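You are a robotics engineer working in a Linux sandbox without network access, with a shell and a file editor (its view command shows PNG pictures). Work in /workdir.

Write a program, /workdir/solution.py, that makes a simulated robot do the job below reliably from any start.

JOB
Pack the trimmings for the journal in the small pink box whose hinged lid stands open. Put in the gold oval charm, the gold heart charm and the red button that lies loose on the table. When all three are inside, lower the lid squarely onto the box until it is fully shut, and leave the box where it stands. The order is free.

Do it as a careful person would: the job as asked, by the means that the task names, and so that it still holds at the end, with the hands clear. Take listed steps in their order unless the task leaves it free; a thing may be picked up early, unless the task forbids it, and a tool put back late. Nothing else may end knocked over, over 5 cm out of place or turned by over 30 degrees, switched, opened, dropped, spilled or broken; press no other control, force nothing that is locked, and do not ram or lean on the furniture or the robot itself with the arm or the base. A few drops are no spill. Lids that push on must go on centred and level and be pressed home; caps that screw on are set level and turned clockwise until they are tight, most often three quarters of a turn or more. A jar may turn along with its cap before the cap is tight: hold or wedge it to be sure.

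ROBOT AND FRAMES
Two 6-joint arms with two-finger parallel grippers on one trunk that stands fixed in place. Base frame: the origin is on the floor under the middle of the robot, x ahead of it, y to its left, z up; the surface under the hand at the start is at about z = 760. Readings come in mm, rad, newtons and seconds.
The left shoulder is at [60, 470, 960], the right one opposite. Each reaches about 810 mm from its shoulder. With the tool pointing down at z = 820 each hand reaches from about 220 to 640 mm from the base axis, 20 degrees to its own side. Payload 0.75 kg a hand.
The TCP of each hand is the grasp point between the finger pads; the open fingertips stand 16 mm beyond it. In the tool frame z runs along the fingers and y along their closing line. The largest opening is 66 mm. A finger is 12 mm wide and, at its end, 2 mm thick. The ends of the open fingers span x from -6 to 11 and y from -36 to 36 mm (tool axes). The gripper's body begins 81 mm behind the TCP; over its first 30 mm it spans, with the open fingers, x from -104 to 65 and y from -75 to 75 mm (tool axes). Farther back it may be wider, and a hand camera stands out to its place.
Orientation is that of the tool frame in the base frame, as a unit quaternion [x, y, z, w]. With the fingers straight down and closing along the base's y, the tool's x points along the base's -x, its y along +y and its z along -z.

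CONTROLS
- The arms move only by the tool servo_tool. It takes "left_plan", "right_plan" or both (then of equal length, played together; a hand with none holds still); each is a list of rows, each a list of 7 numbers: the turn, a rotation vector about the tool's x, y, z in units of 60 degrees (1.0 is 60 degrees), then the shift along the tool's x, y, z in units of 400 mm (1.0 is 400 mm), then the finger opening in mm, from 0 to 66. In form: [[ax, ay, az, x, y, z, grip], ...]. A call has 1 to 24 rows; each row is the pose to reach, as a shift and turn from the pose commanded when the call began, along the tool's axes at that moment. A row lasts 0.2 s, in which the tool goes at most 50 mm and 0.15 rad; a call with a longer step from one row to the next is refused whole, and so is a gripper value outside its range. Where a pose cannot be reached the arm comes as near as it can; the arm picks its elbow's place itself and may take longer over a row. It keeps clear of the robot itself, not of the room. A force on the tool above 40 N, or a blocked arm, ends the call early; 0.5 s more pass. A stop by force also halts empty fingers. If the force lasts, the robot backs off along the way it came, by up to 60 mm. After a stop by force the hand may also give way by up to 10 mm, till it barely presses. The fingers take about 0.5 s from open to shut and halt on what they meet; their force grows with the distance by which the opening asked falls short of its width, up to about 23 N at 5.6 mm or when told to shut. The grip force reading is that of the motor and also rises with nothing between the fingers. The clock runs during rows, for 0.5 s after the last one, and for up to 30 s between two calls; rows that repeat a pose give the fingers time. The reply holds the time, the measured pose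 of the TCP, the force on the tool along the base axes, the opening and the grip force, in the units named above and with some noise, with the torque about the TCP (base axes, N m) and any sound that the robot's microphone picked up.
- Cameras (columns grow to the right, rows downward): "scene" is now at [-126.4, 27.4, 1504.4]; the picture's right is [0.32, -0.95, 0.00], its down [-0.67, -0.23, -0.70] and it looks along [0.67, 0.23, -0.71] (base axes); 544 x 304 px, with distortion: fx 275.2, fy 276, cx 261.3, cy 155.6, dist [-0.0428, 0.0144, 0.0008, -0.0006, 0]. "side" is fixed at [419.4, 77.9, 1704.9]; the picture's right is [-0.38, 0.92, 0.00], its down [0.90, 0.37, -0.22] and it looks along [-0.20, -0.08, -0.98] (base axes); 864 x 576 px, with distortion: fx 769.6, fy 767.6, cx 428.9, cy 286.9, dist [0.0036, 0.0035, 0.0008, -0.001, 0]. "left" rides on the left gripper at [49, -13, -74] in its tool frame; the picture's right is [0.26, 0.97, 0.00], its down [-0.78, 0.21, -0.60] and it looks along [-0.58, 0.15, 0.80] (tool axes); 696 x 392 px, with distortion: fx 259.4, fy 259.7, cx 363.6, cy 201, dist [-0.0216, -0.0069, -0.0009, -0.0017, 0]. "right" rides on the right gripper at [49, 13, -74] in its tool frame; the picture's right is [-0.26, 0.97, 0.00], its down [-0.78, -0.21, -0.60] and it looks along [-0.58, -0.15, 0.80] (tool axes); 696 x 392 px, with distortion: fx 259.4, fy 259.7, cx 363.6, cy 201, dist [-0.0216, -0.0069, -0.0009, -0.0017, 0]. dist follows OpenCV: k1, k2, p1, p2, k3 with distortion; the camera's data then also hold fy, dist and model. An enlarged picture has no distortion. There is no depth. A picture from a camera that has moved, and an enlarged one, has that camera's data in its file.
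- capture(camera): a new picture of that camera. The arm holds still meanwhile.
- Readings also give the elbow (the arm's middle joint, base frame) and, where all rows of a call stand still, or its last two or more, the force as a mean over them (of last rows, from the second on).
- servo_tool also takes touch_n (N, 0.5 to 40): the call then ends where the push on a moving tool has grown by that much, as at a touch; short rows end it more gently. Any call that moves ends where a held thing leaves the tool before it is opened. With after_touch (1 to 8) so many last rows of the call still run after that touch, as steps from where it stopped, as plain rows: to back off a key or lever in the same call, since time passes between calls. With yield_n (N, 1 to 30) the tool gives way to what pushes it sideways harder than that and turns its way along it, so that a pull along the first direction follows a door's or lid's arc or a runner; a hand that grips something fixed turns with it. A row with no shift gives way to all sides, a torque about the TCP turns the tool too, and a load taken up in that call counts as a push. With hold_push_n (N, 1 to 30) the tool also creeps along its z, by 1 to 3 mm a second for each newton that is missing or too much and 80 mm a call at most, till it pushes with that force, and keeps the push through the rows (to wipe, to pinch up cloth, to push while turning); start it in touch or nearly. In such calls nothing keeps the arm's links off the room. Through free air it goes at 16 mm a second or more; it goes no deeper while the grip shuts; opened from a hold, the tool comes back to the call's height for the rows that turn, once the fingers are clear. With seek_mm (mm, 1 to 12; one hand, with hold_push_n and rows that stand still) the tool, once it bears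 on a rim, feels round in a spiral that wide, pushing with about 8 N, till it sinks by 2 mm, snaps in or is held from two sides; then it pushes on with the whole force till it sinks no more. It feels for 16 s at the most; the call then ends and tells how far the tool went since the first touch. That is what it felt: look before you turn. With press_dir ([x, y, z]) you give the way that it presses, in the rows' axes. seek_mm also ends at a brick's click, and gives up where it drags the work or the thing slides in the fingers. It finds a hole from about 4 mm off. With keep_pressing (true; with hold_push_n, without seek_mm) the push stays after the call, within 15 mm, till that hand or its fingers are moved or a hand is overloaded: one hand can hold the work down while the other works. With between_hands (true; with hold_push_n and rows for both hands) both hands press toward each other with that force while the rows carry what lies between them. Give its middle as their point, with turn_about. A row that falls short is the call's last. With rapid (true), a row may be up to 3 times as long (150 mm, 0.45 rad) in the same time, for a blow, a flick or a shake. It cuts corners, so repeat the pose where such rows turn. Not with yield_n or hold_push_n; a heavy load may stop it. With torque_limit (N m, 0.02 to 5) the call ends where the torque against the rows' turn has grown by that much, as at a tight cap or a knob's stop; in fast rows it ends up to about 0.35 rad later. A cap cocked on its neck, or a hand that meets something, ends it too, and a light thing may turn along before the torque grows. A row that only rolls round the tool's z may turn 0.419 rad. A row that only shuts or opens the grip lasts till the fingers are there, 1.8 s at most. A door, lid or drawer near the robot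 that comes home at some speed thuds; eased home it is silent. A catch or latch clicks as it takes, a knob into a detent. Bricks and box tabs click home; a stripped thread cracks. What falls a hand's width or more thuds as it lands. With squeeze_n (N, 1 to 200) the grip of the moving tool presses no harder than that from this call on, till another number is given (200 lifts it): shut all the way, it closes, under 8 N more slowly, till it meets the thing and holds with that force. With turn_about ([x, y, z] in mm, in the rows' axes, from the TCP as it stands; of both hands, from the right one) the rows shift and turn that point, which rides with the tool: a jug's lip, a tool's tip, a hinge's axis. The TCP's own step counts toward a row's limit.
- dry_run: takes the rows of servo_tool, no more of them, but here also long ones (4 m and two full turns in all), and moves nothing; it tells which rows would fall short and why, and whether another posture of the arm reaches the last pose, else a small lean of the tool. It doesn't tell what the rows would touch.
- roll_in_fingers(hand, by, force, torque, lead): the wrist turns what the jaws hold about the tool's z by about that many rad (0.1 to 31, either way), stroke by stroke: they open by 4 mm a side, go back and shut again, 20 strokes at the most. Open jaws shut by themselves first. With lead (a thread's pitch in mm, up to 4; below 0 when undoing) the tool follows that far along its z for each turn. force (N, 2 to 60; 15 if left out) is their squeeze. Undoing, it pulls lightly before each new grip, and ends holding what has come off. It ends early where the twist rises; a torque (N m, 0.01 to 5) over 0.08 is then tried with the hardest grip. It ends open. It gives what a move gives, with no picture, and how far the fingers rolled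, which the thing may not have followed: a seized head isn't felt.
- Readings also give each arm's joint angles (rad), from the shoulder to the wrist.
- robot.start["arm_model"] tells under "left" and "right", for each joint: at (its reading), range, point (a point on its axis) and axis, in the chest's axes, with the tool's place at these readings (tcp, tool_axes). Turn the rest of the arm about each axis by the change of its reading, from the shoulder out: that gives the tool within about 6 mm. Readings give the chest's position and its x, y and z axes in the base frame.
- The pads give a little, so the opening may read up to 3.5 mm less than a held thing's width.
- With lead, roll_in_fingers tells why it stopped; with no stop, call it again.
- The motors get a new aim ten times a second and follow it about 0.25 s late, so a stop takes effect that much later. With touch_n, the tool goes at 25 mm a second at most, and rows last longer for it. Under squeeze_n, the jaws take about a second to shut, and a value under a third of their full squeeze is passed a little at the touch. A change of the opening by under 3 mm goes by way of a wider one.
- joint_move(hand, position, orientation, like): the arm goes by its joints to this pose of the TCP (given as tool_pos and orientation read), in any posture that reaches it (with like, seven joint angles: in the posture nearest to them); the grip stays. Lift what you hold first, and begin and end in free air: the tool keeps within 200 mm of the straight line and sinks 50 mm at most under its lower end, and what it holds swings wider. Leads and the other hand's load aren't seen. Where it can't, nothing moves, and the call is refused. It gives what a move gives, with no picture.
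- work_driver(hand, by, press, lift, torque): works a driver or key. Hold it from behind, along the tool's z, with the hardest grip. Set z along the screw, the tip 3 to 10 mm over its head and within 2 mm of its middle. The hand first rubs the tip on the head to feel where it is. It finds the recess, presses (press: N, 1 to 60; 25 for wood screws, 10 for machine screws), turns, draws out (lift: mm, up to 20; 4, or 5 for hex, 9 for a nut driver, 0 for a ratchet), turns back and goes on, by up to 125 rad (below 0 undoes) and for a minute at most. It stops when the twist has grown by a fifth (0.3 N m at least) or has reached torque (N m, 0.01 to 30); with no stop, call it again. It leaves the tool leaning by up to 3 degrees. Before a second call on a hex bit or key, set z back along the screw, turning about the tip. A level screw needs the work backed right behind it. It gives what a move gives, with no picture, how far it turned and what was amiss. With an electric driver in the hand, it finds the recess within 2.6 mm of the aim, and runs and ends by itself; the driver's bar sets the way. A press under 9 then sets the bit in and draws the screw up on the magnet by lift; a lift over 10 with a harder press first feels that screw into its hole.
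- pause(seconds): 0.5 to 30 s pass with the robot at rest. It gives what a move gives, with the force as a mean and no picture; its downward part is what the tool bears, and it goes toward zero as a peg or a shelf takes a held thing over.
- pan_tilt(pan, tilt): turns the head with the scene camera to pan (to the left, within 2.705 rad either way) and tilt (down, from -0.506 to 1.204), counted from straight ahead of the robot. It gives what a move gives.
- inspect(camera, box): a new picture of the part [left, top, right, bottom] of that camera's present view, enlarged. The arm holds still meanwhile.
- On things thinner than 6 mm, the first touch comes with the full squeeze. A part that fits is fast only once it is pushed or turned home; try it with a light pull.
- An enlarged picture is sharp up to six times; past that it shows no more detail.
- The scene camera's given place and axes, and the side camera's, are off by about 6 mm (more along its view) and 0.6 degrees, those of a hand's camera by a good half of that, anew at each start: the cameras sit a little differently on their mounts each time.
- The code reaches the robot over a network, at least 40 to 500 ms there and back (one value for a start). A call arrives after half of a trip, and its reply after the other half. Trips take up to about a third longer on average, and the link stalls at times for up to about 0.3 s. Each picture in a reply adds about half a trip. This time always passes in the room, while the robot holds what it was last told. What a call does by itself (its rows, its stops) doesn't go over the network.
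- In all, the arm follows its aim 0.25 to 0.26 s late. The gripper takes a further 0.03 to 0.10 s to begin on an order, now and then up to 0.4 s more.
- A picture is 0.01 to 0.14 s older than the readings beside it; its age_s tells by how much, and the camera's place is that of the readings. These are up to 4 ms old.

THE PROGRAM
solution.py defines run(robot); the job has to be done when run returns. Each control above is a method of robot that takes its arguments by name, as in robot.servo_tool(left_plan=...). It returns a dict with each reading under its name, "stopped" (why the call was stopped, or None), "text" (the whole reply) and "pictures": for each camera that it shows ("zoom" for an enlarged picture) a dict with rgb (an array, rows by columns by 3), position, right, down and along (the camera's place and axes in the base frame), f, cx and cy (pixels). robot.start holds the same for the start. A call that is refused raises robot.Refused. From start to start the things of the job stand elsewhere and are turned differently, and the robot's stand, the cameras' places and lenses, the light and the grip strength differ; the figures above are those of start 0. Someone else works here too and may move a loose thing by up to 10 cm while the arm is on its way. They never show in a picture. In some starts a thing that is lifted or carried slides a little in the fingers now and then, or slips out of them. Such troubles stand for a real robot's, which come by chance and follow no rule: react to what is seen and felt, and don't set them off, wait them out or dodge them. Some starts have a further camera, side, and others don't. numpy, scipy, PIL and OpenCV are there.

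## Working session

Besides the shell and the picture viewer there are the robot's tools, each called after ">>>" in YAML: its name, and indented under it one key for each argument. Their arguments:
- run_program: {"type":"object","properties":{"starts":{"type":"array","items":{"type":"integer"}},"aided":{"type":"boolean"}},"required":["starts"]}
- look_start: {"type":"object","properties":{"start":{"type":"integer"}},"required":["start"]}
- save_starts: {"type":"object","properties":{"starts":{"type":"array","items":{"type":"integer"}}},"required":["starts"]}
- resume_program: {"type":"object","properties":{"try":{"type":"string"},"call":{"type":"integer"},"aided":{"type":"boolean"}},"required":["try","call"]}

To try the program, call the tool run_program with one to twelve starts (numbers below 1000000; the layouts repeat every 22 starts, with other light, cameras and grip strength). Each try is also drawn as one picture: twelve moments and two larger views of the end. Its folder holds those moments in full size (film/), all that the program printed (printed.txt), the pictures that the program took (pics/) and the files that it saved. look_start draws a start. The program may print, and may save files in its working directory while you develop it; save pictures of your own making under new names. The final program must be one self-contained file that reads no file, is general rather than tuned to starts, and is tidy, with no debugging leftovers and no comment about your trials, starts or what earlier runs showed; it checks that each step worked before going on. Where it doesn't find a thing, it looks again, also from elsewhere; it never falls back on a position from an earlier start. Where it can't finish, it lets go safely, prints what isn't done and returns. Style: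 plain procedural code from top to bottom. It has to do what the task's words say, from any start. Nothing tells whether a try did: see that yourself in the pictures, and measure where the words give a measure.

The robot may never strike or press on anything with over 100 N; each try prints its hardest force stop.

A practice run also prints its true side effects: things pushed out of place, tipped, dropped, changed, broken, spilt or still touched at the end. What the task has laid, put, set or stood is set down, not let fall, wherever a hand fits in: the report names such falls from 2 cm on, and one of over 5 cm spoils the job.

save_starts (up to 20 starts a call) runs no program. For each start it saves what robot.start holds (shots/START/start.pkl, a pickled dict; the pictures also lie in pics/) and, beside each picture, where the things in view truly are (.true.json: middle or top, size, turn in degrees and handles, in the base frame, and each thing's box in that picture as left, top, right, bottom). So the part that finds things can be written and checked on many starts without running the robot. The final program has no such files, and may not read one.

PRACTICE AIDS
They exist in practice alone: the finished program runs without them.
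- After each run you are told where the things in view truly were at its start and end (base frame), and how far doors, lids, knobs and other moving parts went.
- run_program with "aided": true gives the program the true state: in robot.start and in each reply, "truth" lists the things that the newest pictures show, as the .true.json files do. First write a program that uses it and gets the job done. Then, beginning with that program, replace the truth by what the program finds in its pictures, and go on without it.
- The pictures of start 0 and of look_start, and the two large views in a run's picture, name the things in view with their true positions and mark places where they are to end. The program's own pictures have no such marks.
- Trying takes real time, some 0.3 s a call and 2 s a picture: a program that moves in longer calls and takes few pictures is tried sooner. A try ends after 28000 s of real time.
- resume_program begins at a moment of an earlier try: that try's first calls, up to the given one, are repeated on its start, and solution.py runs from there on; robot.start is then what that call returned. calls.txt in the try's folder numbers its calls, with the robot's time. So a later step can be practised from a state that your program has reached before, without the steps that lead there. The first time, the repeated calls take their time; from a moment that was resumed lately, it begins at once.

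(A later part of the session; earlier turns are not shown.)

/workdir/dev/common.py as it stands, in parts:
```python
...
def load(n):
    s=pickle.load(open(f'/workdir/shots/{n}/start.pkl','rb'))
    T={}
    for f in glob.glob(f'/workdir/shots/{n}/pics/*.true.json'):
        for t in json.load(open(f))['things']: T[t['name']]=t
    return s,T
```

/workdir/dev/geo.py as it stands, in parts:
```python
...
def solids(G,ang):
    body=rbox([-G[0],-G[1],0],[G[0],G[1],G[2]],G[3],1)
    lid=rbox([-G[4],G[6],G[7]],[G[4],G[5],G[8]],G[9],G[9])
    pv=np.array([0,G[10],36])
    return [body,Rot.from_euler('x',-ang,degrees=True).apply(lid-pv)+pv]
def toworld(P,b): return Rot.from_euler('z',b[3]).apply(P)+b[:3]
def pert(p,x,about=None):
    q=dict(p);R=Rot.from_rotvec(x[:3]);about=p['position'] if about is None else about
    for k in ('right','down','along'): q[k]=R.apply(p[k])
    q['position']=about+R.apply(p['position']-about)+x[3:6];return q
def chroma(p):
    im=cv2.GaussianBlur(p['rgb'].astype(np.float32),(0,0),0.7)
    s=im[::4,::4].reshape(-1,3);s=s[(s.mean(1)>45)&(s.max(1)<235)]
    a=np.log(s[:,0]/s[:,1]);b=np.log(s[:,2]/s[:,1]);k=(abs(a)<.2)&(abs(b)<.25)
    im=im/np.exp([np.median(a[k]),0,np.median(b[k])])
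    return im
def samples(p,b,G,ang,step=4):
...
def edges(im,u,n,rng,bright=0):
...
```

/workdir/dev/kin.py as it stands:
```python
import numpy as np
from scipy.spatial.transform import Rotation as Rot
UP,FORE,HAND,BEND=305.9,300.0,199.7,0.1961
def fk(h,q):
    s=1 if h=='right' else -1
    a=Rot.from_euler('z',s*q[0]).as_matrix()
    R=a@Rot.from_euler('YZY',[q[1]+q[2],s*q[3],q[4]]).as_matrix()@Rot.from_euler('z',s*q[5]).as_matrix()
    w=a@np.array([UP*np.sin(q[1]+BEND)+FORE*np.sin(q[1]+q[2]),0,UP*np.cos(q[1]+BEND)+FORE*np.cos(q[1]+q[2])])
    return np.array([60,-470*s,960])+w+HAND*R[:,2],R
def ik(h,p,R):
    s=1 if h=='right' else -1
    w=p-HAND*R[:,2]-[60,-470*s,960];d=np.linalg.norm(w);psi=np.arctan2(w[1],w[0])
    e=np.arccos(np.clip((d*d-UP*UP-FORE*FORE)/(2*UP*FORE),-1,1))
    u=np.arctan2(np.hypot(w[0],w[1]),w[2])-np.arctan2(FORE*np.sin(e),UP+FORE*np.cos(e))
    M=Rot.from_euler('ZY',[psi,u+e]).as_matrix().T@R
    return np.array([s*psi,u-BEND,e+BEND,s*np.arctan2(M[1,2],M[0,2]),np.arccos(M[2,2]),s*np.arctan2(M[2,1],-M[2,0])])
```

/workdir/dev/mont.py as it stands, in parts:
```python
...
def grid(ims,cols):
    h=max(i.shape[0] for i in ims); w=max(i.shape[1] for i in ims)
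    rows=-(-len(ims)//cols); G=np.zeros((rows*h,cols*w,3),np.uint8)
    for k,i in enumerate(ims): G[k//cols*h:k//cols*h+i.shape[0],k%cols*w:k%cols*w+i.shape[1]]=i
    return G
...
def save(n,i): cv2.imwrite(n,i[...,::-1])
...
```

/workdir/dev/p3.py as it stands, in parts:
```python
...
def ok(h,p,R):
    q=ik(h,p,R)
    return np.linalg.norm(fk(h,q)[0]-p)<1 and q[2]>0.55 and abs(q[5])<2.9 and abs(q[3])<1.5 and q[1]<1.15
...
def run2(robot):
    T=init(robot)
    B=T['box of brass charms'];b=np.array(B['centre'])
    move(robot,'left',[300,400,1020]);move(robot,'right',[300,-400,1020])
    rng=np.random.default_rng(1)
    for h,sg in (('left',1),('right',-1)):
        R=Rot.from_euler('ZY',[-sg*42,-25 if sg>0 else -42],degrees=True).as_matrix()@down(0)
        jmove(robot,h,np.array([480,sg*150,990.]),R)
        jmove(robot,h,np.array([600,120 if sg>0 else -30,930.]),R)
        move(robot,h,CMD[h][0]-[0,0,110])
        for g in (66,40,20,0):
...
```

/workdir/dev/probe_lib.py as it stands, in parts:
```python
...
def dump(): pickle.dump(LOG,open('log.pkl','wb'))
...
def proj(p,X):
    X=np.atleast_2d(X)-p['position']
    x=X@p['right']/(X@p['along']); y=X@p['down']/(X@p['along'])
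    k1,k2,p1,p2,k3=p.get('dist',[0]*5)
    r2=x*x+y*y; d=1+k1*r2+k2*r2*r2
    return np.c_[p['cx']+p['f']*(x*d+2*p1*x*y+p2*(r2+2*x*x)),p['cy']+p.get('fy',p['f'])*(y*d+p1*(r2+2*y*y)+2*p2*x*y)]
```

View /workdir/dev/m.png

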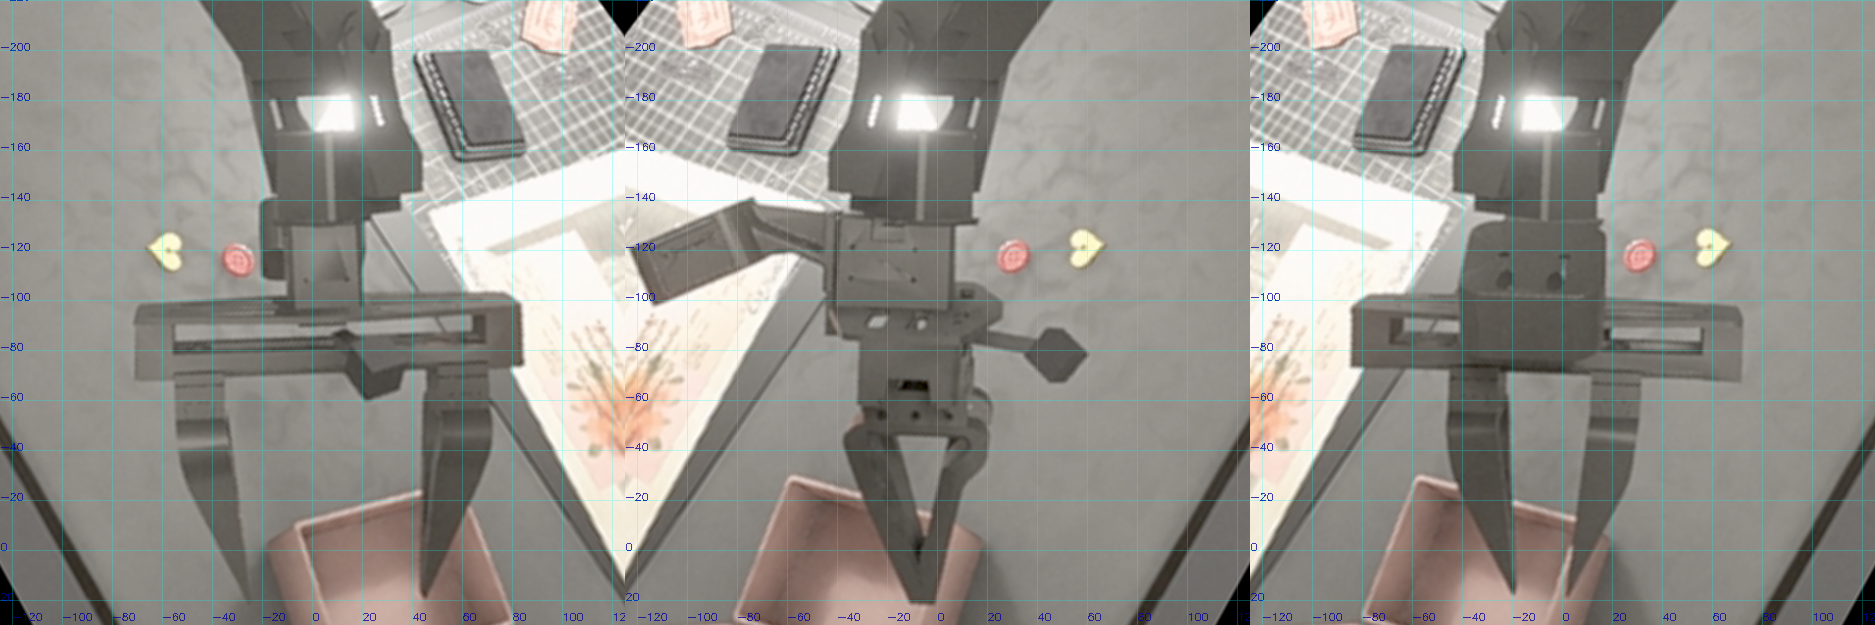

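```bash
cd /workdir/dev; cat > fing.py <<'E'
from geo import *
np.set_printoptions(suppress=True,linewidth=200,precision=2)
def toolcam(p,h):
    s=1 if h=='right' else -1
    q=dict(p);q['position']=np.array([49.,13*s,-74])
    al=np.array([-.577,-.153*s,.802]);al/=np.linalg.norm(al);ri=np.cross(al,[0,0,1.]);ri/=np.linalg.norm(ri)
    q['along']=al;q['right']=ri;q['down']=np.cross(al,ri);return q
F0=np.array([4.5,1.2, 12,13, -4.5,0, -25,2, 16,0])
def lines(F,g):
    o=[]
    for s in (1,-1):
        y=g/2
        o+=[([F[0],s*(y+F[1]),16],[F[2],s*(y+F[3]),-15],14,-s),([F[0],s*(y+F[9]),F[8]],[F[4],s*(y+F[9]),F[8]],5,s),([F[4],s*(y+F[5]),16],[F[6],s*(y+F[7]),-35],18,s)]
    P=[];D=[]
    for a,b,n,s in o:
        a=np.array(a,float);b=np.array(b,float);t=((np.arange(n)+1)/(n+1))[:,None];P.append(a+(b-a)*t);D.append(np.tile(s*(b-a)/np.linalg.norm(b-a),(n,1)))
    return np.vstack(P),np.vstack(D)
def nrm(c,P,D):
    u=proj(c,P);d=proj(c,P+.1*D)-u;d/=np.linalg.norm(d,axis=1)[:,None];return u,np.c_[-d[:,1],d[:,0]]
def fedges(im,u,n,rng):
    s=np.arange(-rng-1,rng+1.01,.5);q=u[:,None]+n[:,None]*s[None,:,None]
    v=map_coordinates(im,[q[...,1],q[...,0]],order=1,mode='nearest');d=v[:,4:]-v[:,:-4]
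    k=np.clip(d.argmax(1),1,d.shape[1]-2);i=np.arange(len(k))
    den=d[i,k-1]-2*d[i,k]+d[i,k+1];o=np.clip(.5*(d[i,k-1]-d[i,k+1])/np.where(abs(den)<1e-6,-1,den),-1,1)
    return u+n*(s[2:-2][k]+.5*o)[:,None],d[i,k]>12
if __name__=='__main__':
    V=[];ci=0;M={'left':[],'right':[]}
    for d in sorted(glob.glob('/workdir/runs/005*')):
        L=pickle.load(open(d+'/log.pkl','rb'))
        for h in ('left','right'):
            for t,r,c in L:
                if 't' in r: last=r
                if t in('fing','cap') and h in r['pictures']:
                    p=r['pictures'][h];R=Rot.from_quat(last[h+'_orientation']).inv();M[h].append(np.r_[R.apply(p['position']-last[h+'_tool_pos']),R.apply(p['right']),R.apply(p['along'])])
                if t=='fing' and h in r['pictures'] and c[h][2]>10:
                    p=r['pictures'][h];V.append((toolcam(p,h),last[h+'_grip_width'],ci,cv2.GaussianBlur(p['rgb'].astype(np.float32).mean(2),(0,0),.6)))
            ci+=1
    for h in M: print(h,[round(float(x),4) for x in np.median(M[h],0)],np.std(M[h],0))
    F=F0.copy();X=np.zeros((ci,6))
    for it,rng in enumerate([18,12,8,5,3,3,2]):
        D=[]
        for c,g,k,im in V:
            u,n=nrm(pert(c,X[k]),*lines(F,g));e,ok=fedges(im,u,n,rng);D.append((e,n*ok[:,None]))
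        def res(z):
            f=z[:10];Xs=z[10:].reshape(-1,6)
            return np.concatenate([(f-F0)/np.r_[[5]*8,.02,1],(Xs/[.006,.006,.006,3,3,3]).ravel()]+[((proj(pert(c,Xs[k]),lines(f,g)[0])-e)*n).sum(1) for (c,g,k,im),(e,n) in zip(V,D)])
        s=least_squares(res,np.r_[F,X.ravel()],loss='soft_l1',f_scale=.7,x_scale='jac',max_nfev=10);F=s.x[:10];X=s.x[10:].reshape(-1,6)
        print(F,np.median(abs(s.fun)))
    print(X*[57,57,57,1,1,1]);print((X*[57,57,57,1,1,1]).std(0),(X*[57,57,57,1,1,1]).mean(0))
    ims=[]
    for c,g,k,im in V[:1]+V[4:5]:
        o=cv2.resize(c['rgb'][80:330,180:520],None,fx=2.5,fy=2.5)
        for u in proj(pert(c,X[k]),lines(F,g)[0]): cv2.circle(o,(int((u[0]-179.5)*2.5),int((u[1]-79.5)*2.5)),1,(0,255,0))
        ims.append(o)
    save('/workdir/dev/m.png',grid(ims,2))
E
python3 fing.py
```

```text
left [48.7033, -12.7087, -73.7914, 0.2557, 0.9668, 0.0004, -0.5769, 0.1522, 0.8024] [0.44 0.41 0.22 0.   0.   0.   0.   0.   0.  ]
right [48.6741, 13.0001, -74.564, -0.2559, 0.9667, 0.0003, -0.5765, -0.153, 0.8026] [0.61 0.47 0.53 0.   0.   0.   0.   0.   0.  ]
[  4.69   1.89  12.13  13.46  -4.14   0.63 -21.31   3.69  16.     0.37] 1.3472262928194598
[  4.91   1.95  12.27  13.81  -4.47   0.24 -21.3    4.74  15.96   0.43] 0.4493711224849589
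[  5.43   2.08  12.49  14.62  -4.24  -0.   -22.26   5.16  16.05   0.06] 0.23704968337289187
[ 10.91   1.74  16.75  15.35   1.04   0.01 -18.35   5.25  15.99   0.02] 0.17572471500259373
[  9.36   1.96  15.66  15.51  -0.43  -0.03 -19.05   5.16  16.    -0.04] 0.13927364866962966
[  9.34   2.02  15.66  15.47  -0.43  -0.02 -18.98   5.13  16.    -0.04] 0.13122971435939962
[  9.29   2.06  15.61  15.51  -0.36  -0.07 -18.93   5.11  16.    -0.04] 0.11814502368243943
[[-0.31 -0.31  0.15  1.54  2.24 -2.95]
 [-0.06 -0.08  0.25 -2.85 -1.89 -0.22]
 [-0.4   0.13 -0.06  6.42 -0.09 -3.71]
 [-0.23 -0.03 -0.16 -3.66  2.55  0.22]
 [-0.32  0.06 -0.26  2.83  2.87 -1.97]
 [-0.01  0.12 -0.45  2.7  -2.96  5.28]
 [-0.28 -0.08 -0.47 -2.43  1.9   2.22]
 [ 0.09  0.1  -0.    1.48 -1.33  2.08]
 [-0.33 -0.01 -0.43  0.22  0.74  4.56]
 [ 0.19  0.18 -0.18  0.23 -0.95  1.09]
 [-0.01 -0.27 -0.08 -1.33  1.41  1.31]
 [ 0.19  0.26 -0.19 -0.33 -1.2   4.59]
 [-0.32 -0.02 -0.46 -2.33  0.27  0.69]
 [-0.01 -0.07 -0.08 -1.69  0.99 -2.01]
 [-0.16 -0.11 -0.08 -0.89  2.62 -3.86]
 [ 0.58  0.   -0.04 -5.51 -0.7   3.68]]
[0.25 0.15 0.21 2.83 1.74 2.89] [-0.09 -0.01 -0.16 -0.35  0.4   0.69]
```

View /workdir/dev/m.png

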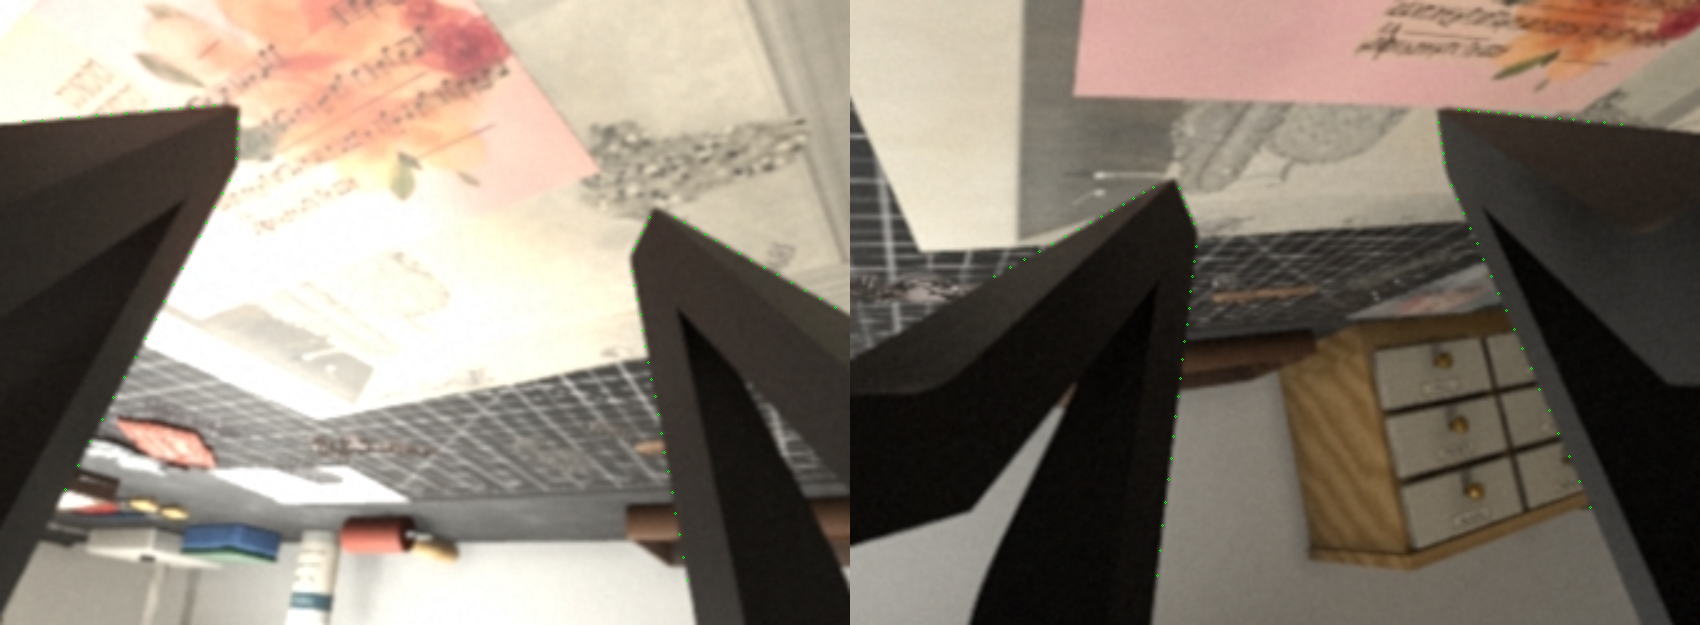

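```bash
cd /workdir/dev; cat > err.py <<'E'
from fing import *
from kin import *
FF=np.array([9.3,2.05,15.6,15.5,-0.4,0,-18.9,5.1,16,0])
SEC=[(16,-.5,9.5,0,2),(-15,-12,16,2,16),(-25,-16,21,3,20),(-36,-21,32,3,24),(-50,-27,35,3,25),(-64,-27,32,3,25)]
def fmask(c,g):
    m=np.zeros(c['rgb'].shape[:2],np.uint8);pin={k:v for k,v in c.items() if k!='dist'}
    for s in (1,-1):
        for a,b in zip(SEC,SEC[1:]):
            P=np.array([[x,s*(g/2+y),q[0]] for q in (a,b) for x in q[1:3] for y in q[3:]],float)
            cv2.fillConvexPoly(m,cv2.convexHull(proj(pin,P).astype(np.int32)),1)
    return cv2.dilate(m,np.ones((11,11),np.uint8))
def pinkmask(im):
    a=np.log((im[...,0]+6)/(im[...,1]+6));b=np.log((im[...,1]+6)/(im[...,2]+6))
    return (a>.13)&(a<.8)&(b<.1+.35*a)&(b>-.12)
def mount(V):
    X=np.zeros(6)
    for rng in [18,12,8,5,3,2]:
        D=[]
        for c,g,im in V:
            u,n=nrm(pert(c,X),*lines(FF,g));e,ok=fedges(im,u,n,rng);D.append((e,n*ok[:,None]))
        X=least_squares(lambda x:np.concatenate([x/[.005,.005,.005,3,3,3]]+[((proj(pert(c,x),lines(FF,g)[0])-e)*n).sum(1) for (c,g,im),(e,n) in zip(V,D)]),X,loss='soft_l1',f_scale=.7,x_scale='jac').x
    return X
G=np.array([60,42.5,35.4,3.9,60,42.7,-50.4,36.5,41.5,1.84,44.5])
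if __name__=='__main__':
  OUT=[];ims=[]
  for d in sorted(glob.glob('/workdir/runs/005*')):
    L=pickle.load(open(d+'/log.pkl','rb'));T={t['name']:t for t in L[0][1]['truth']};B=T['box of brass charms'];b=np.r_[B['centre'][:2],760,np.radians(B['yaw'])]
    for h in ('left','right'):
        X=mount([(toolcam(r['pictures'][h],h),c[h][2],cv2.GaussianBlur(r['pictures'][h]['rgb'].astype(np.float32).mean(2),(0,0),.6)) for t,r,c in L if t=='fing' and h in r['pictures'] and c[h][2]>10])
        for t,r,c in L:
            if not(t=='cap' and h in r['pictures']): continue
            p=r['pictures'][h];nom=toolcam(p,h);tc=pert(nom,X);A=lambda q:np.c_[q['right'],q['down'],q['along']]
            R=A(p)@A(nom).T;P=p['position']-R@nom['position']
            q=dict(p);q['position']=P+R@tc['position']
            for k in('right','down','along'): q[k]=R@tc[k]
            im=chroma(p);fm=fmask(tc,66);S=np.where(fm,0,np.where(pinkmask(im),1,-1)).astype(np.float32)
            pad=60;sil=np.zeros((392+2*pad,696+2*pad),np.float32)
            for s in solids(G,105): cv2.fillConvexPoly(sil,cv2.convexHull((proj({k:v for k,v in q.items() if k!='dist'},toworld(s,b))+pad).astype(np.int32)),1)
            sh=pad-np.array(cv2.minMaxLoc(cv2.matchTemplate(sil,S,cv2.TM_CCORR))[3])
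            x=np.zeros(6);good=True
            for it,rng in enumerate([14,12,8,5,3,2]):
                qq=pert(q,x,P);sm=samples(qq,b,G,105,5)
                if sm is None: good=False;break
                W=pts(sm,b,G,105);u=proj(qq,W)+(sh if it==0 else 0);e,ok=edges(im,u,sm[:,3:],rng)
                vis=(map_coordinates(fm,u.T[::-1],order=0,cval=1)==0);ok&=vis&(map_coordinates(fm,e.T[::-1],order=0,cval=1)==0)
                s=least_squares(lambda x:np.r_[x/[.1,.1,.1,15,15,15]*rng/4,((proj(pert(q,x,P),W[ok])-e[ok])*sm[ok,3:]).sum(1)],x,loss='soft_l1',f_scale=rng/5,x_scale='jac');x=s.x
            if not good: continue
            H=s.jac.T@s.jac/.5**2;sd=np.sqrt(np.diag(np.linalg.inv(H)))
            qj=ik(h,P,R)
            OUT.append(dict(d=d[-7:],h=h,q=qj,qc=ik(h,*c[h][:2]),x=x,H=H,sd=sd,frac=ok.sum()/max(1,vis.sum()),n=ok.sum(),med=np.median(abs(s.fun[6:]))))
            if len(OUT)%22==0:
                o=p['rgb'].copy();o[cv2.Canny(fm*255,1,2)>0]=(0,0,255)
                for u in proj(pert(q,x,P),W[vis]): cv2.circle(o,(int(u[0]+.5),int(u[1]+.5)),1,(0,255,0))
                ims.append(cv2.resize(o,None,fx=.7,fy=.7,interpolation=cv2.INTER_AREA))
  pickle.dump(OUT,open('err.pkl','wb'));save('m.png',grid(ims,4))
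  for o in OUT[:36]: print(o['d'],o['h'],(o['q']*57.3).round().astype(int),(o['x']*[57,57,57,1,1,1]).round(1),'sd',(o['sd'][:3].max()*57).round(1),o['sd'][3:].max().round(1),round(o['frac'],2),o['n'],round(o['med'],2))
E
time python3 err.py
```

```text
start12 left [ 52   1 108  -1  50 143] [ 1.1 -1.7  0.6  1.9  0.9 -4.4] sd 0.3 0.8 0.95 78 0.1
start12 left [ 64  17  82 -21  73 114] [ 0.2 -2.4  1.3  4.9 -0.5  2.8] sd 0.2 0.8 1.0 83 0.18
start12 left [39 12 95 24 61 15] [ 2.6 -0.6  0.7  0.  -0.  -6.1] sd 0.5 1.9 1.0 81 0.11
start12 left [30 17 89 27 81 89] [ 3.7 -0.3  0.6  0.3  2.2 -6.6] sd 0.2 0.9 1.0 75 0.12
start12 left [ 59  12 100 -24  46 124] [ 0.1 -1.6  0.3  2.3 -2.   1.1] sd 0.1 0.3 0.97 113 0.19
start12 left [ 46  11  98  18  67 149] [ 2.9 -1.2  0.7  1.7  2.1 -3.2] sd 0.2 0.4 1.0 89 0.09
start12 left [ 63  26  73 -22  83  29] [ 0.6 -2.9  1.2  4.6 -2.5  3.2] sd 0.2 0.9 1.0 88 0.11
start12 left [40 25 79 23 70 -9] [ 2.7 -0.4  0.7  1.7  0.6 -6.1] sd 0.2 0.5 1.0 90 0.09
start12 left [ 48   4 109   4  40 -32] [ 1.4 -0.5  0.1  2.  -2.5 -2.2] sd 0.2 0.8 1.0 83 0.17
start12 left [ 48  12  87   8  63 -51] [ 2.  -1.2  1.1  1.7 -1.3 -4.1] sd 1.3 5.2 1.0 49 0.11
start12 left [  44   40   49   16   96 -125] [ 3.4 -1.6  1.7  1.6 -0.4 -3. ] sd 0.7 1.9 0.95 63 0.09
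start12 left [52  9 98  1 47 74] [ 1.2 -1.1  0.7  1.9 -0.4 -2. ] sd 0.2 0.5 1.0 79 0.13
start12 right [ 63  31  64 -10  72 102] [ 1.3  1.4  0.3  0.5 -0.7 -0.4] sd 2.1 7.3 1.0 50 0.15
start12 right [ 68  34  56 -18  63 -45] [ 0.1  1.1  0.3 -1.1  2.4 -0.9] sd 0.3 1.1 0.86 73 0.19
start12 right [ 63  20  82   7  63 142] [-1.2  2.5 -0.3  5.3  8.4  6.9] sd 1.8 6.3 1.0 54 0.12
start12 right [69 41 48 -9 79 -6] [ 0.9  1.6  0.6 -0.2  1.4  0.2] sd 0.2 0.7 1.0 103 0.17
start12 right [ 52  34  62  11  66 133] [ 0.6  0.1  0.  -1.1  2.1  1.5] sd 0.5 1.6 0.7 87 0.14
start12 right [ 63  30  65   8  71 160] [ 0.9  0.8  0.2 -0.2  0.8 -0.7] sd 2.9 8.8 0.97 57 0.1
start12 right [63 30 68 -1 61 -4] [0.7 1.2 0.1 0.4 2.6 1.5] sd 0.2 0.8 1.0 99 0.15
start12 right [ 61  39  50  -5  68 -46] [0.7 1.5 0.7 1.1 2.5 0.3] sd 0.3 1.1 0.77 79 0.23
start12 right [  43   48   36   33   91 -139] [ 0.9  0.2  0.7 -0.2  3.7  4.6] sd 0.4 1.8 0.84 69 0.13
start12 right [ 65  46  39 -12  85  -6] [ 0.7  1.6  0.6  0.2  2.  -0.1] sd 0.2 0.6 1.0 98 0.14
start12 right [  46   51   36   35   88 -133] [1.  0.4 0.6 0.6 2.9 4.8] sd 0.3 1.3 0.7 69 0.14
start12 right [ 64  47  35  -5  90 -48] [ 0.1  1.3  0.7 -1.2  4.7 -0.2] sd 0.3 1.0 1.0 106 0.23
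start13 left [ 59  12  94  -4  54 151] [-2.3  3.2  2.9 -0.7  4.3  1.2] sd 1.3 4.2 1.0 65 0.07
start13 left [ 68  31  59 -21  83 114] [-1.8  3.7  1.9  0.5  5.6 -4.4] sd 1.2 4.9 1.0 56 0.07
start13 left [46 20 83 22 62 24] [-1.7  3.2  2.5  4.1 -0.9  8.2] sd 0.3 1.0 1.0 93 0.07
start13 left [37 24 78 28 81 98] [-3.2  2.1  2.6  0.7  1.2  5.6] sd 1.1 4.1 0.88 57 0.11
start13 left [ 64  23  83 -24  53 127] [-1.5  3.4  3.1  1.4  6.1 -3.5] sd 0.6 1.6 0.75 80 0.12
start13 left [ 53  21  83  17  69 157] [-0.6  1.4  2.7 -4.7 -4.   3.1] sd 1.5 4.1 0.91 61 0.11
start13 left [ 67  43  44 -21  96  28] [-1.5  3.4  1.8 -0.8  2.9 -3.5] sd 0.4 1.4 1.0 59 0.08
start13 left [47 35 62 22 74 -1] [-1.6  3.6  1.5  5.1  0.3  9.5] sd 0.5 1.8 1.0 86 0.18
start13 left [ 55  14  96  -1  43 -22] [-1.7  3.1  3.4  1.   2.4  1.9] sd 0.2 0.8 1.0 90 0.09
start13 left [ 54  23  71   5  68 -43] [-1.8  3.3  2.2 -0.6 -0.1  3. ] sd 0.2 0.9 1.0 78 0.1
start13 left [58 21 82 -3 52 82] [-2.3  3.4  2.8  1.5  4.9  1.5] sd 0.4 1.3 0.98 82 0.09
start13 left [ 51  34  62  13  69 -80] [-2.   3.3  2.2  1.2  0.4  4.5] sd 0.4 1.2 0.67 90 0.18
real	0m28.212s
user	0m27.510s
sys	0m0.271s
```

View /workdir/dev/m.png

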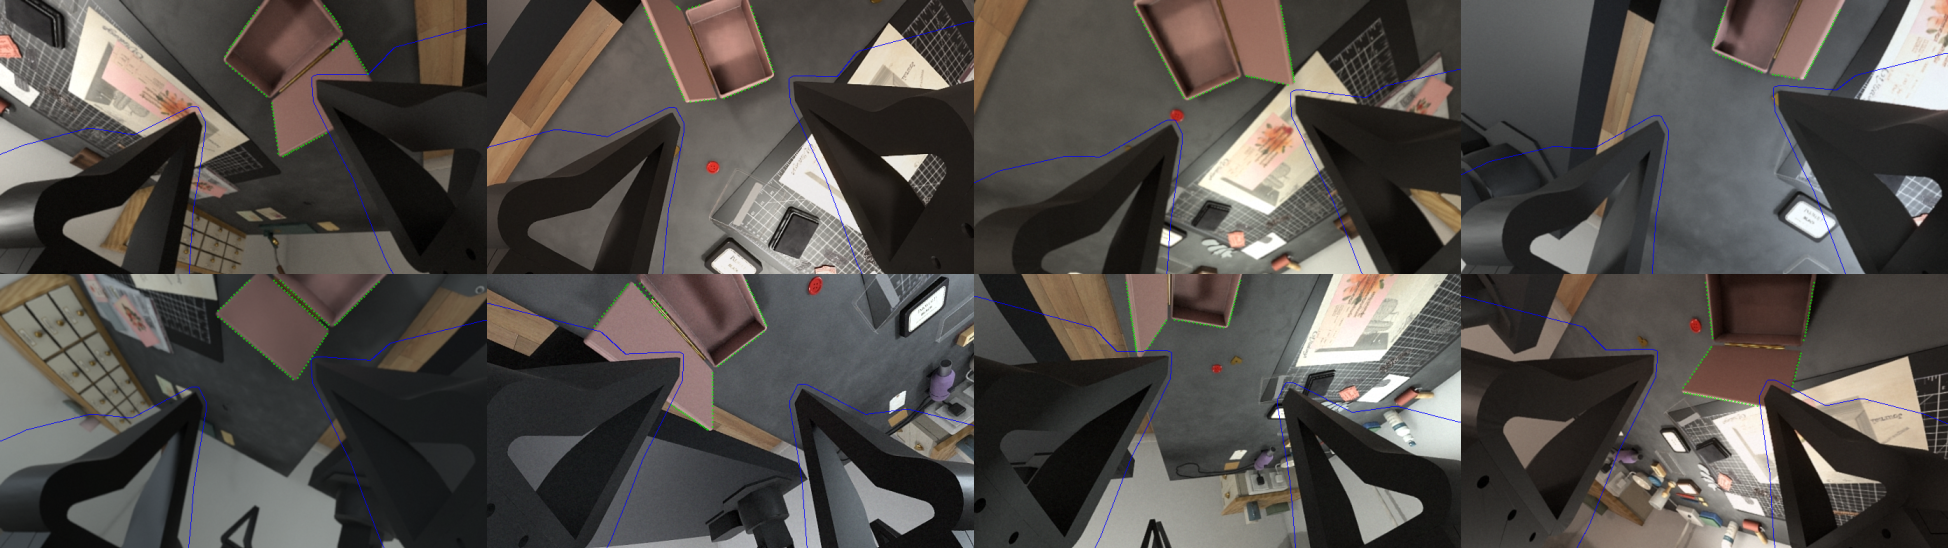

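```bash
cd /workdir/dev; cat > err2.py <<'E'
from err import *
O=[o for o in pickle.load(open('err.pkl','rb')) if o['frac']>.6 and o['med']<.3]
print(len(O))
def J(h,q):
    p,R=fk(h,q);o=[]
    for i in range(6):
        p2,R2=fk(h,q+1e-5*np.eye(6)[i]);o.append(np.r_[Rot.from_matrix(R2@R.T).as_rotvec(),p2-p]/1e-5)
    return np.array(o).T
U=np.array([57.3]*3+[1]*3)
def design(o,m):
    j=J(o['h'],o['q'])/57.3;p,R=fk(o['h'],o['q']);A=[];s=[]
    if 'j' in m: A.append(j);s+=[2]*6
    if 'b' in m: A.append(np.eye(6)[:,3:]);s+=[10]*3
    if 'r' in m: A.append(np.eye(6)[:,:3]/57.3);s+=[3]*3
    if 't' in m: A.append(np.vstack([0*R,R]));s+=[10]*3
    if 'm' in m: A.append(np.vstack([R/57.3,0*R])[:,:2]);s+=[1]*2
    if 'l' in m: A.append(j*np.tanh((o['qc']-o['q'])/.003));s+=[.3]*6
    if 'g' in m: A.append(j*(o['q']-[1,.5,1.2,0,1.2,0]));s+=[1]*6
    return np.hstack(A),np.array(s,float)
for m in ['br','j','jb','jt','jbt','jbtm','jbl','jbg','jblg','jlg','jblgtm']:
    E=[];PP=[]
    for key in sorted({(o['d'],o['h']) for o in O}):
        g=[o for o in O if (o['d'],o['h'])==key]
        W=[np.linalg.inv(np.linalg.inv(o['H'])+np.diag((np.array([.2,.2,.2,.7,.7,.7])/U)**2)) for o in g];A=[design(o,m)[0] for o in g];s=design(g[0],m)[1]
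        def sol(ix): return np.linalg.solve(np.diag(1/s**2)+sum(A[i].T@W[i]@A[i] for i in ix),sum(A[i].T@W[i]@g[i]['x'] for i in ix))
        PP.append(sol(range(len(g))))
        for k,o in enumerate(g):
            if o['sd'][3:].max()<1.3: E.append((o['x']-A[k]@sol([i for i in range(len(g)) if i!=k]))*U)
    print(m,'LOO rms',np.sqrt(np.mean(np.square(E),0)),'mad',1.48*np.median(np.abs(E),0))
    if m in('j','jb','jblgtm'): print('  mean',np.mean(PP,0),'\n  std',np.std(PP,0))
    if m=='jb': print(np.array(PP).round(1))
X=np.array([o['x']*U for o in O if o['sd'][3:].max()<1.3]);print(X.std(0),X.mean(0),abs(X).max(0))
E
python3 err2.py
```

```text
185
br LOO rms [0.83 0.46 0.48 1.4  1.77 2.31] mad [0.83 0.41 0.42 1.41 1.22 1.57]
j LOO rms [0.38 0.32 0.21 1.09 1.37 1.06] mad [0.31 0.29 0.18 1.18 1.17 0.94]
  mean [-0.07  0.   -0.04  0.3  -0.13 -0.34] 
  std [1.01 0.35 0.51 2.28 1.09 2.45]
jb LOO rms [0.4  0.27 0.18 0.98 1.32 1.03] mad [0.27 0.25 0.15 0.93 1.12 0.98]
  mean [ 0.22  0.14 -0.12  0.29 -0.17 -0.06  1.85 -1.13  0.79] 
  std [0.71 0.31 0.5  2.26 1.05 2.19 4.71 3.79 1.75]
[[  1.1   0.2   0.1  -2.9  -0.6  -0.3   0.8  -0.4   1. ]
 [ -0.5   0.1   0.1   1.1  -0.4   1.5  -2.   -1.7  -0.2]
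 [  1.3   0.3  -0.3  -5.   -2.9   1.9 -13.2  -5.8  -0.4]
 [  0.7   0.   -0.6   1.2  -0.2  -2.5   6.   -7.7  -0.8]
 [ -0.2   0.6  -1.    3.    0.2  -2.8   2.3   8.8   2.1]
 [ -0.6  -0.1   0.8   1.2  -0.3  -1.8   0.   -1.3   4.2]
 [  1.3  -0.3   0.4  -3.    0.2   3.1   5.6  -1.3  -1.4]
 [ -0.2  -0.2   0.    1.5   0.1  -0.7   2.4   1.   -0.8]
 [ -1.3  -0.   -0.    3.8   0.3   0.5   0.5   1.7   1.8]
 [  0.1   0.7  -1.2   1.7   1.3  -1.4   5.   -6.1  -0.6]
 [  0.7   0.1   0.5  -1.8  -1.9   1.2  -2.2  -1.5   2.7]
 [  0.4   0.8  -0.5   0.2   0.   -1.4   3.7  -2.4   3.6]
 [  0.4   0.1  -0.2   0.8   0.5  -1.2   6.    3.7   1.3]
 [  0.7  -0.2   0.1   0.7  -0.9   4.4   6.   -1.7   0.8]
 [ -0.2   0.2  -0.1   1.1   1.6  -3.5   4.8  -0.3   1.4]
 [ -0.   -0.3  -0.    1.1   0.4   2.    3.8  -2.9  -2. ]]
jt LOO rms [0.38 0.3  0.21 0.87 1.19 0.97] mad [0.32 0.26 0.17 0.67 1.01 0.77]
jbt LOO rms [0.39 0.26 0.19 0.77 1.18 0.95] mad [0.28 0.26 0.11 0.6  0.81 0.74]
jbtm LOO rms [0.39 0.24 0.18 0.75 1.15 0.97] mad [0.27 0.21 0.12 0.58 0.91 0.74]
jbl LOO rms [0.4  0.27 0.2  1.07 1.3  1.09] mad [0.27 0.27 0.15 0.93 1.05 0.95]
jbg LOO rms [0.39 0.27 0.17 1.05 1.33 1.12] mad [0.26 0.28 0.13 1.02 1.26 1.  ]
jblg LOO rms [0.41 0.28 0.21 1.09 1.33 1.2 ] mad [0.3  0.26 0.15 1.   1.19 1.07]
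jlg LOO rms [0.41 0.32 0.23 1.11 1.35 1.24] mad [0.34 0.32 0.2  1.   1.26 1.12]
jblgtm LOO rms [0.39 0.25 0.2  0.9  1.18 1.05] mad [0.22 0.21 0.15 0.86 0.85 0.94]
  mean [ 0.05  0.08 -0.06  0.32 -0.15 -0.23  0.78 -0.49 -0.08 -1.05 -0.21 -0.62 -0.09  0.02  0.02 -0.01 -0.    0.02  0.01  0.03 -0.16 -0.14 -0.1  -0.14 -0.04  0.01] 
  std [0.67 0.53 0.6  2.25 1.   2.12 4.31 4.4  1.88 0.47 0.36 1.04 0.14 0.07 0.03 0.06 0.06 0.06 0.08 0.07 0.24 0.24 0.22 0.23 0.28 0.02]
[1.3  1.92 1.75 2.07 4.28 3.01] [ 0.52  0.02 -0.35  0.52 -0.59  0.21] [ 3.68  5.26  3.53  8.12 17.5   8.15]
```

```bash
cd /workdir/dev; cat > lag.py <<'E'
from err import *
D=[]
for d in sorted(glob.glob('/workdir/runs/005*')):
    L=pickle.load(open(d+'/log.pkl','rb'))
    for h in ('left','right'):
        qp=None
        for t,r,c in L:
            if 't' not in r: continue
            qc=ik(h,*c[h][:2]);q=np.delete(r[h+'_joint angles'],2)
            if qp is not None and abs(qc-qp).max()>.02: D.append(np.r_[q,qc-qp,(qc-q)*1000])
            qp=qc
D=np.array(D);q=D[:,:6];reach=(UP*np.sin(q[:,1]+BEND)+FORE*np.sin(q[:,1]+q[:,2]))/500
for j in range(6):
    for s in (1,-1):
        k=s*D[:,6+j]>.05;A=np.c_[np.ones(k.sum()),reach[k]-1];c=np.linalg.lstsq(A,D[k,12+j],rcond=None)[0]
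        print(j,s,k.sum(),c,'res',(D[k,12+j]-A@c).std().round(1))
# finger outlines
ims=[]
L=pickle.load(open('/workdir/runs/005_start12/log.pkl','rb'));h='left'
Fs=[(toolcam(r['pictures'][h],h),c[h][2],cv2.GaussianBlur(r['pictures'][h]['rgb'].astype(np.float32).mean(2),(0,0),.6)) for t,r,c in L if t=='fing' and h in r['pictures']]
X=mount(Fs[:3])
import err
err.SEC[:]=[(16,-.5,9.5,0,2),(-23,-15,17.5,3,19),(-33,-19,24,4,22),(-42,-23,30,4,23),(-50,-25,32,4,23),(-62,-25,30,4,23)]
for c,g,im in Fs[:3]:
    o=(255*(c['rgb']/255.)**.6).astype(np.uint8);o[cv2.Canny(fmask(pert(c,X),g)*255,1,2)>0]=(0,0,255);ims.append(cv2.resize(o,None,fx=.7,fy=.7,interpolation=cv2.INTER_AREA))
L=pickle.load(open('/workdir/runs/003_start0/log.pkl','rb'));h='right'
C=[r['pictures'][h] for t,r,c in L if t=='cap']
X=mount([(toolcam(p,h),g,cv2.GaussianBlur(p['rgb'].astype(np.float32).mean(2),(0,0),.6)) for p,g in zip(C,(66,40,40))]);print(X)
c=pert(toolcam(C[-1],h),X);im=c['rgb'].astype(float);m=(im[...,0]>2.5*im[...,1]+10);ys,xs=np.nonzero(m)
print('button in tool',least_squares(lambda x:proj(c,np.r_[x,13.5])[0]-[xs.mean(),ys.mean()],[0,0]).x)
for n in (0,3,8):
    s,T=load(n);p=s['pictures']['side'];o=p['rgb'].copy()
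    for x,z,col in ((150,833,(255,0,0)),(200,833,(0,255,0)),(200,760,(0,255,255))):
        for u in proj(p,np.array([[x,y,z] for y in range(-500,500,25)],float)): cv2.circle(o,(int(u[0]),int(u[1])),2,col,-1)
    ims.append(cv2.resize(o,(487,325),interpolation=cv2.INTER_AREA))
save('m.png',grid(ims,3))
E
python3 lag.py
```

```text
0 1 153 [1.61 0.67] res 2.3
0 -1 140 [-2.71 -8.11] res 3.7
1 1 181 [  7.15 -27.99] res 5.2
1 -1 167 [-33.63 -44.99] res 4.7
2 1 174 [ 9.7  12.89] res 6.0
2 -1 198 [-4.12 28.01] res 7.8
3 1 134 [ 4.4  27.53] res 7.6
3 -1 161 [2.07 4.6 ] res 6.9
4 1 188 [ -0.6  -12.06] res 5.6
4 -1 171 [ -9.57 -17.8 ] res 5.5
5 1 187 [ 3.58 -4.09] res 5.2
5 -1 213 [ -3.93 -12.45] res 5.2
[-0.    0.01  0.01  0.78  2.13  3.77]
button in tool [0.42 0.7 ]
```

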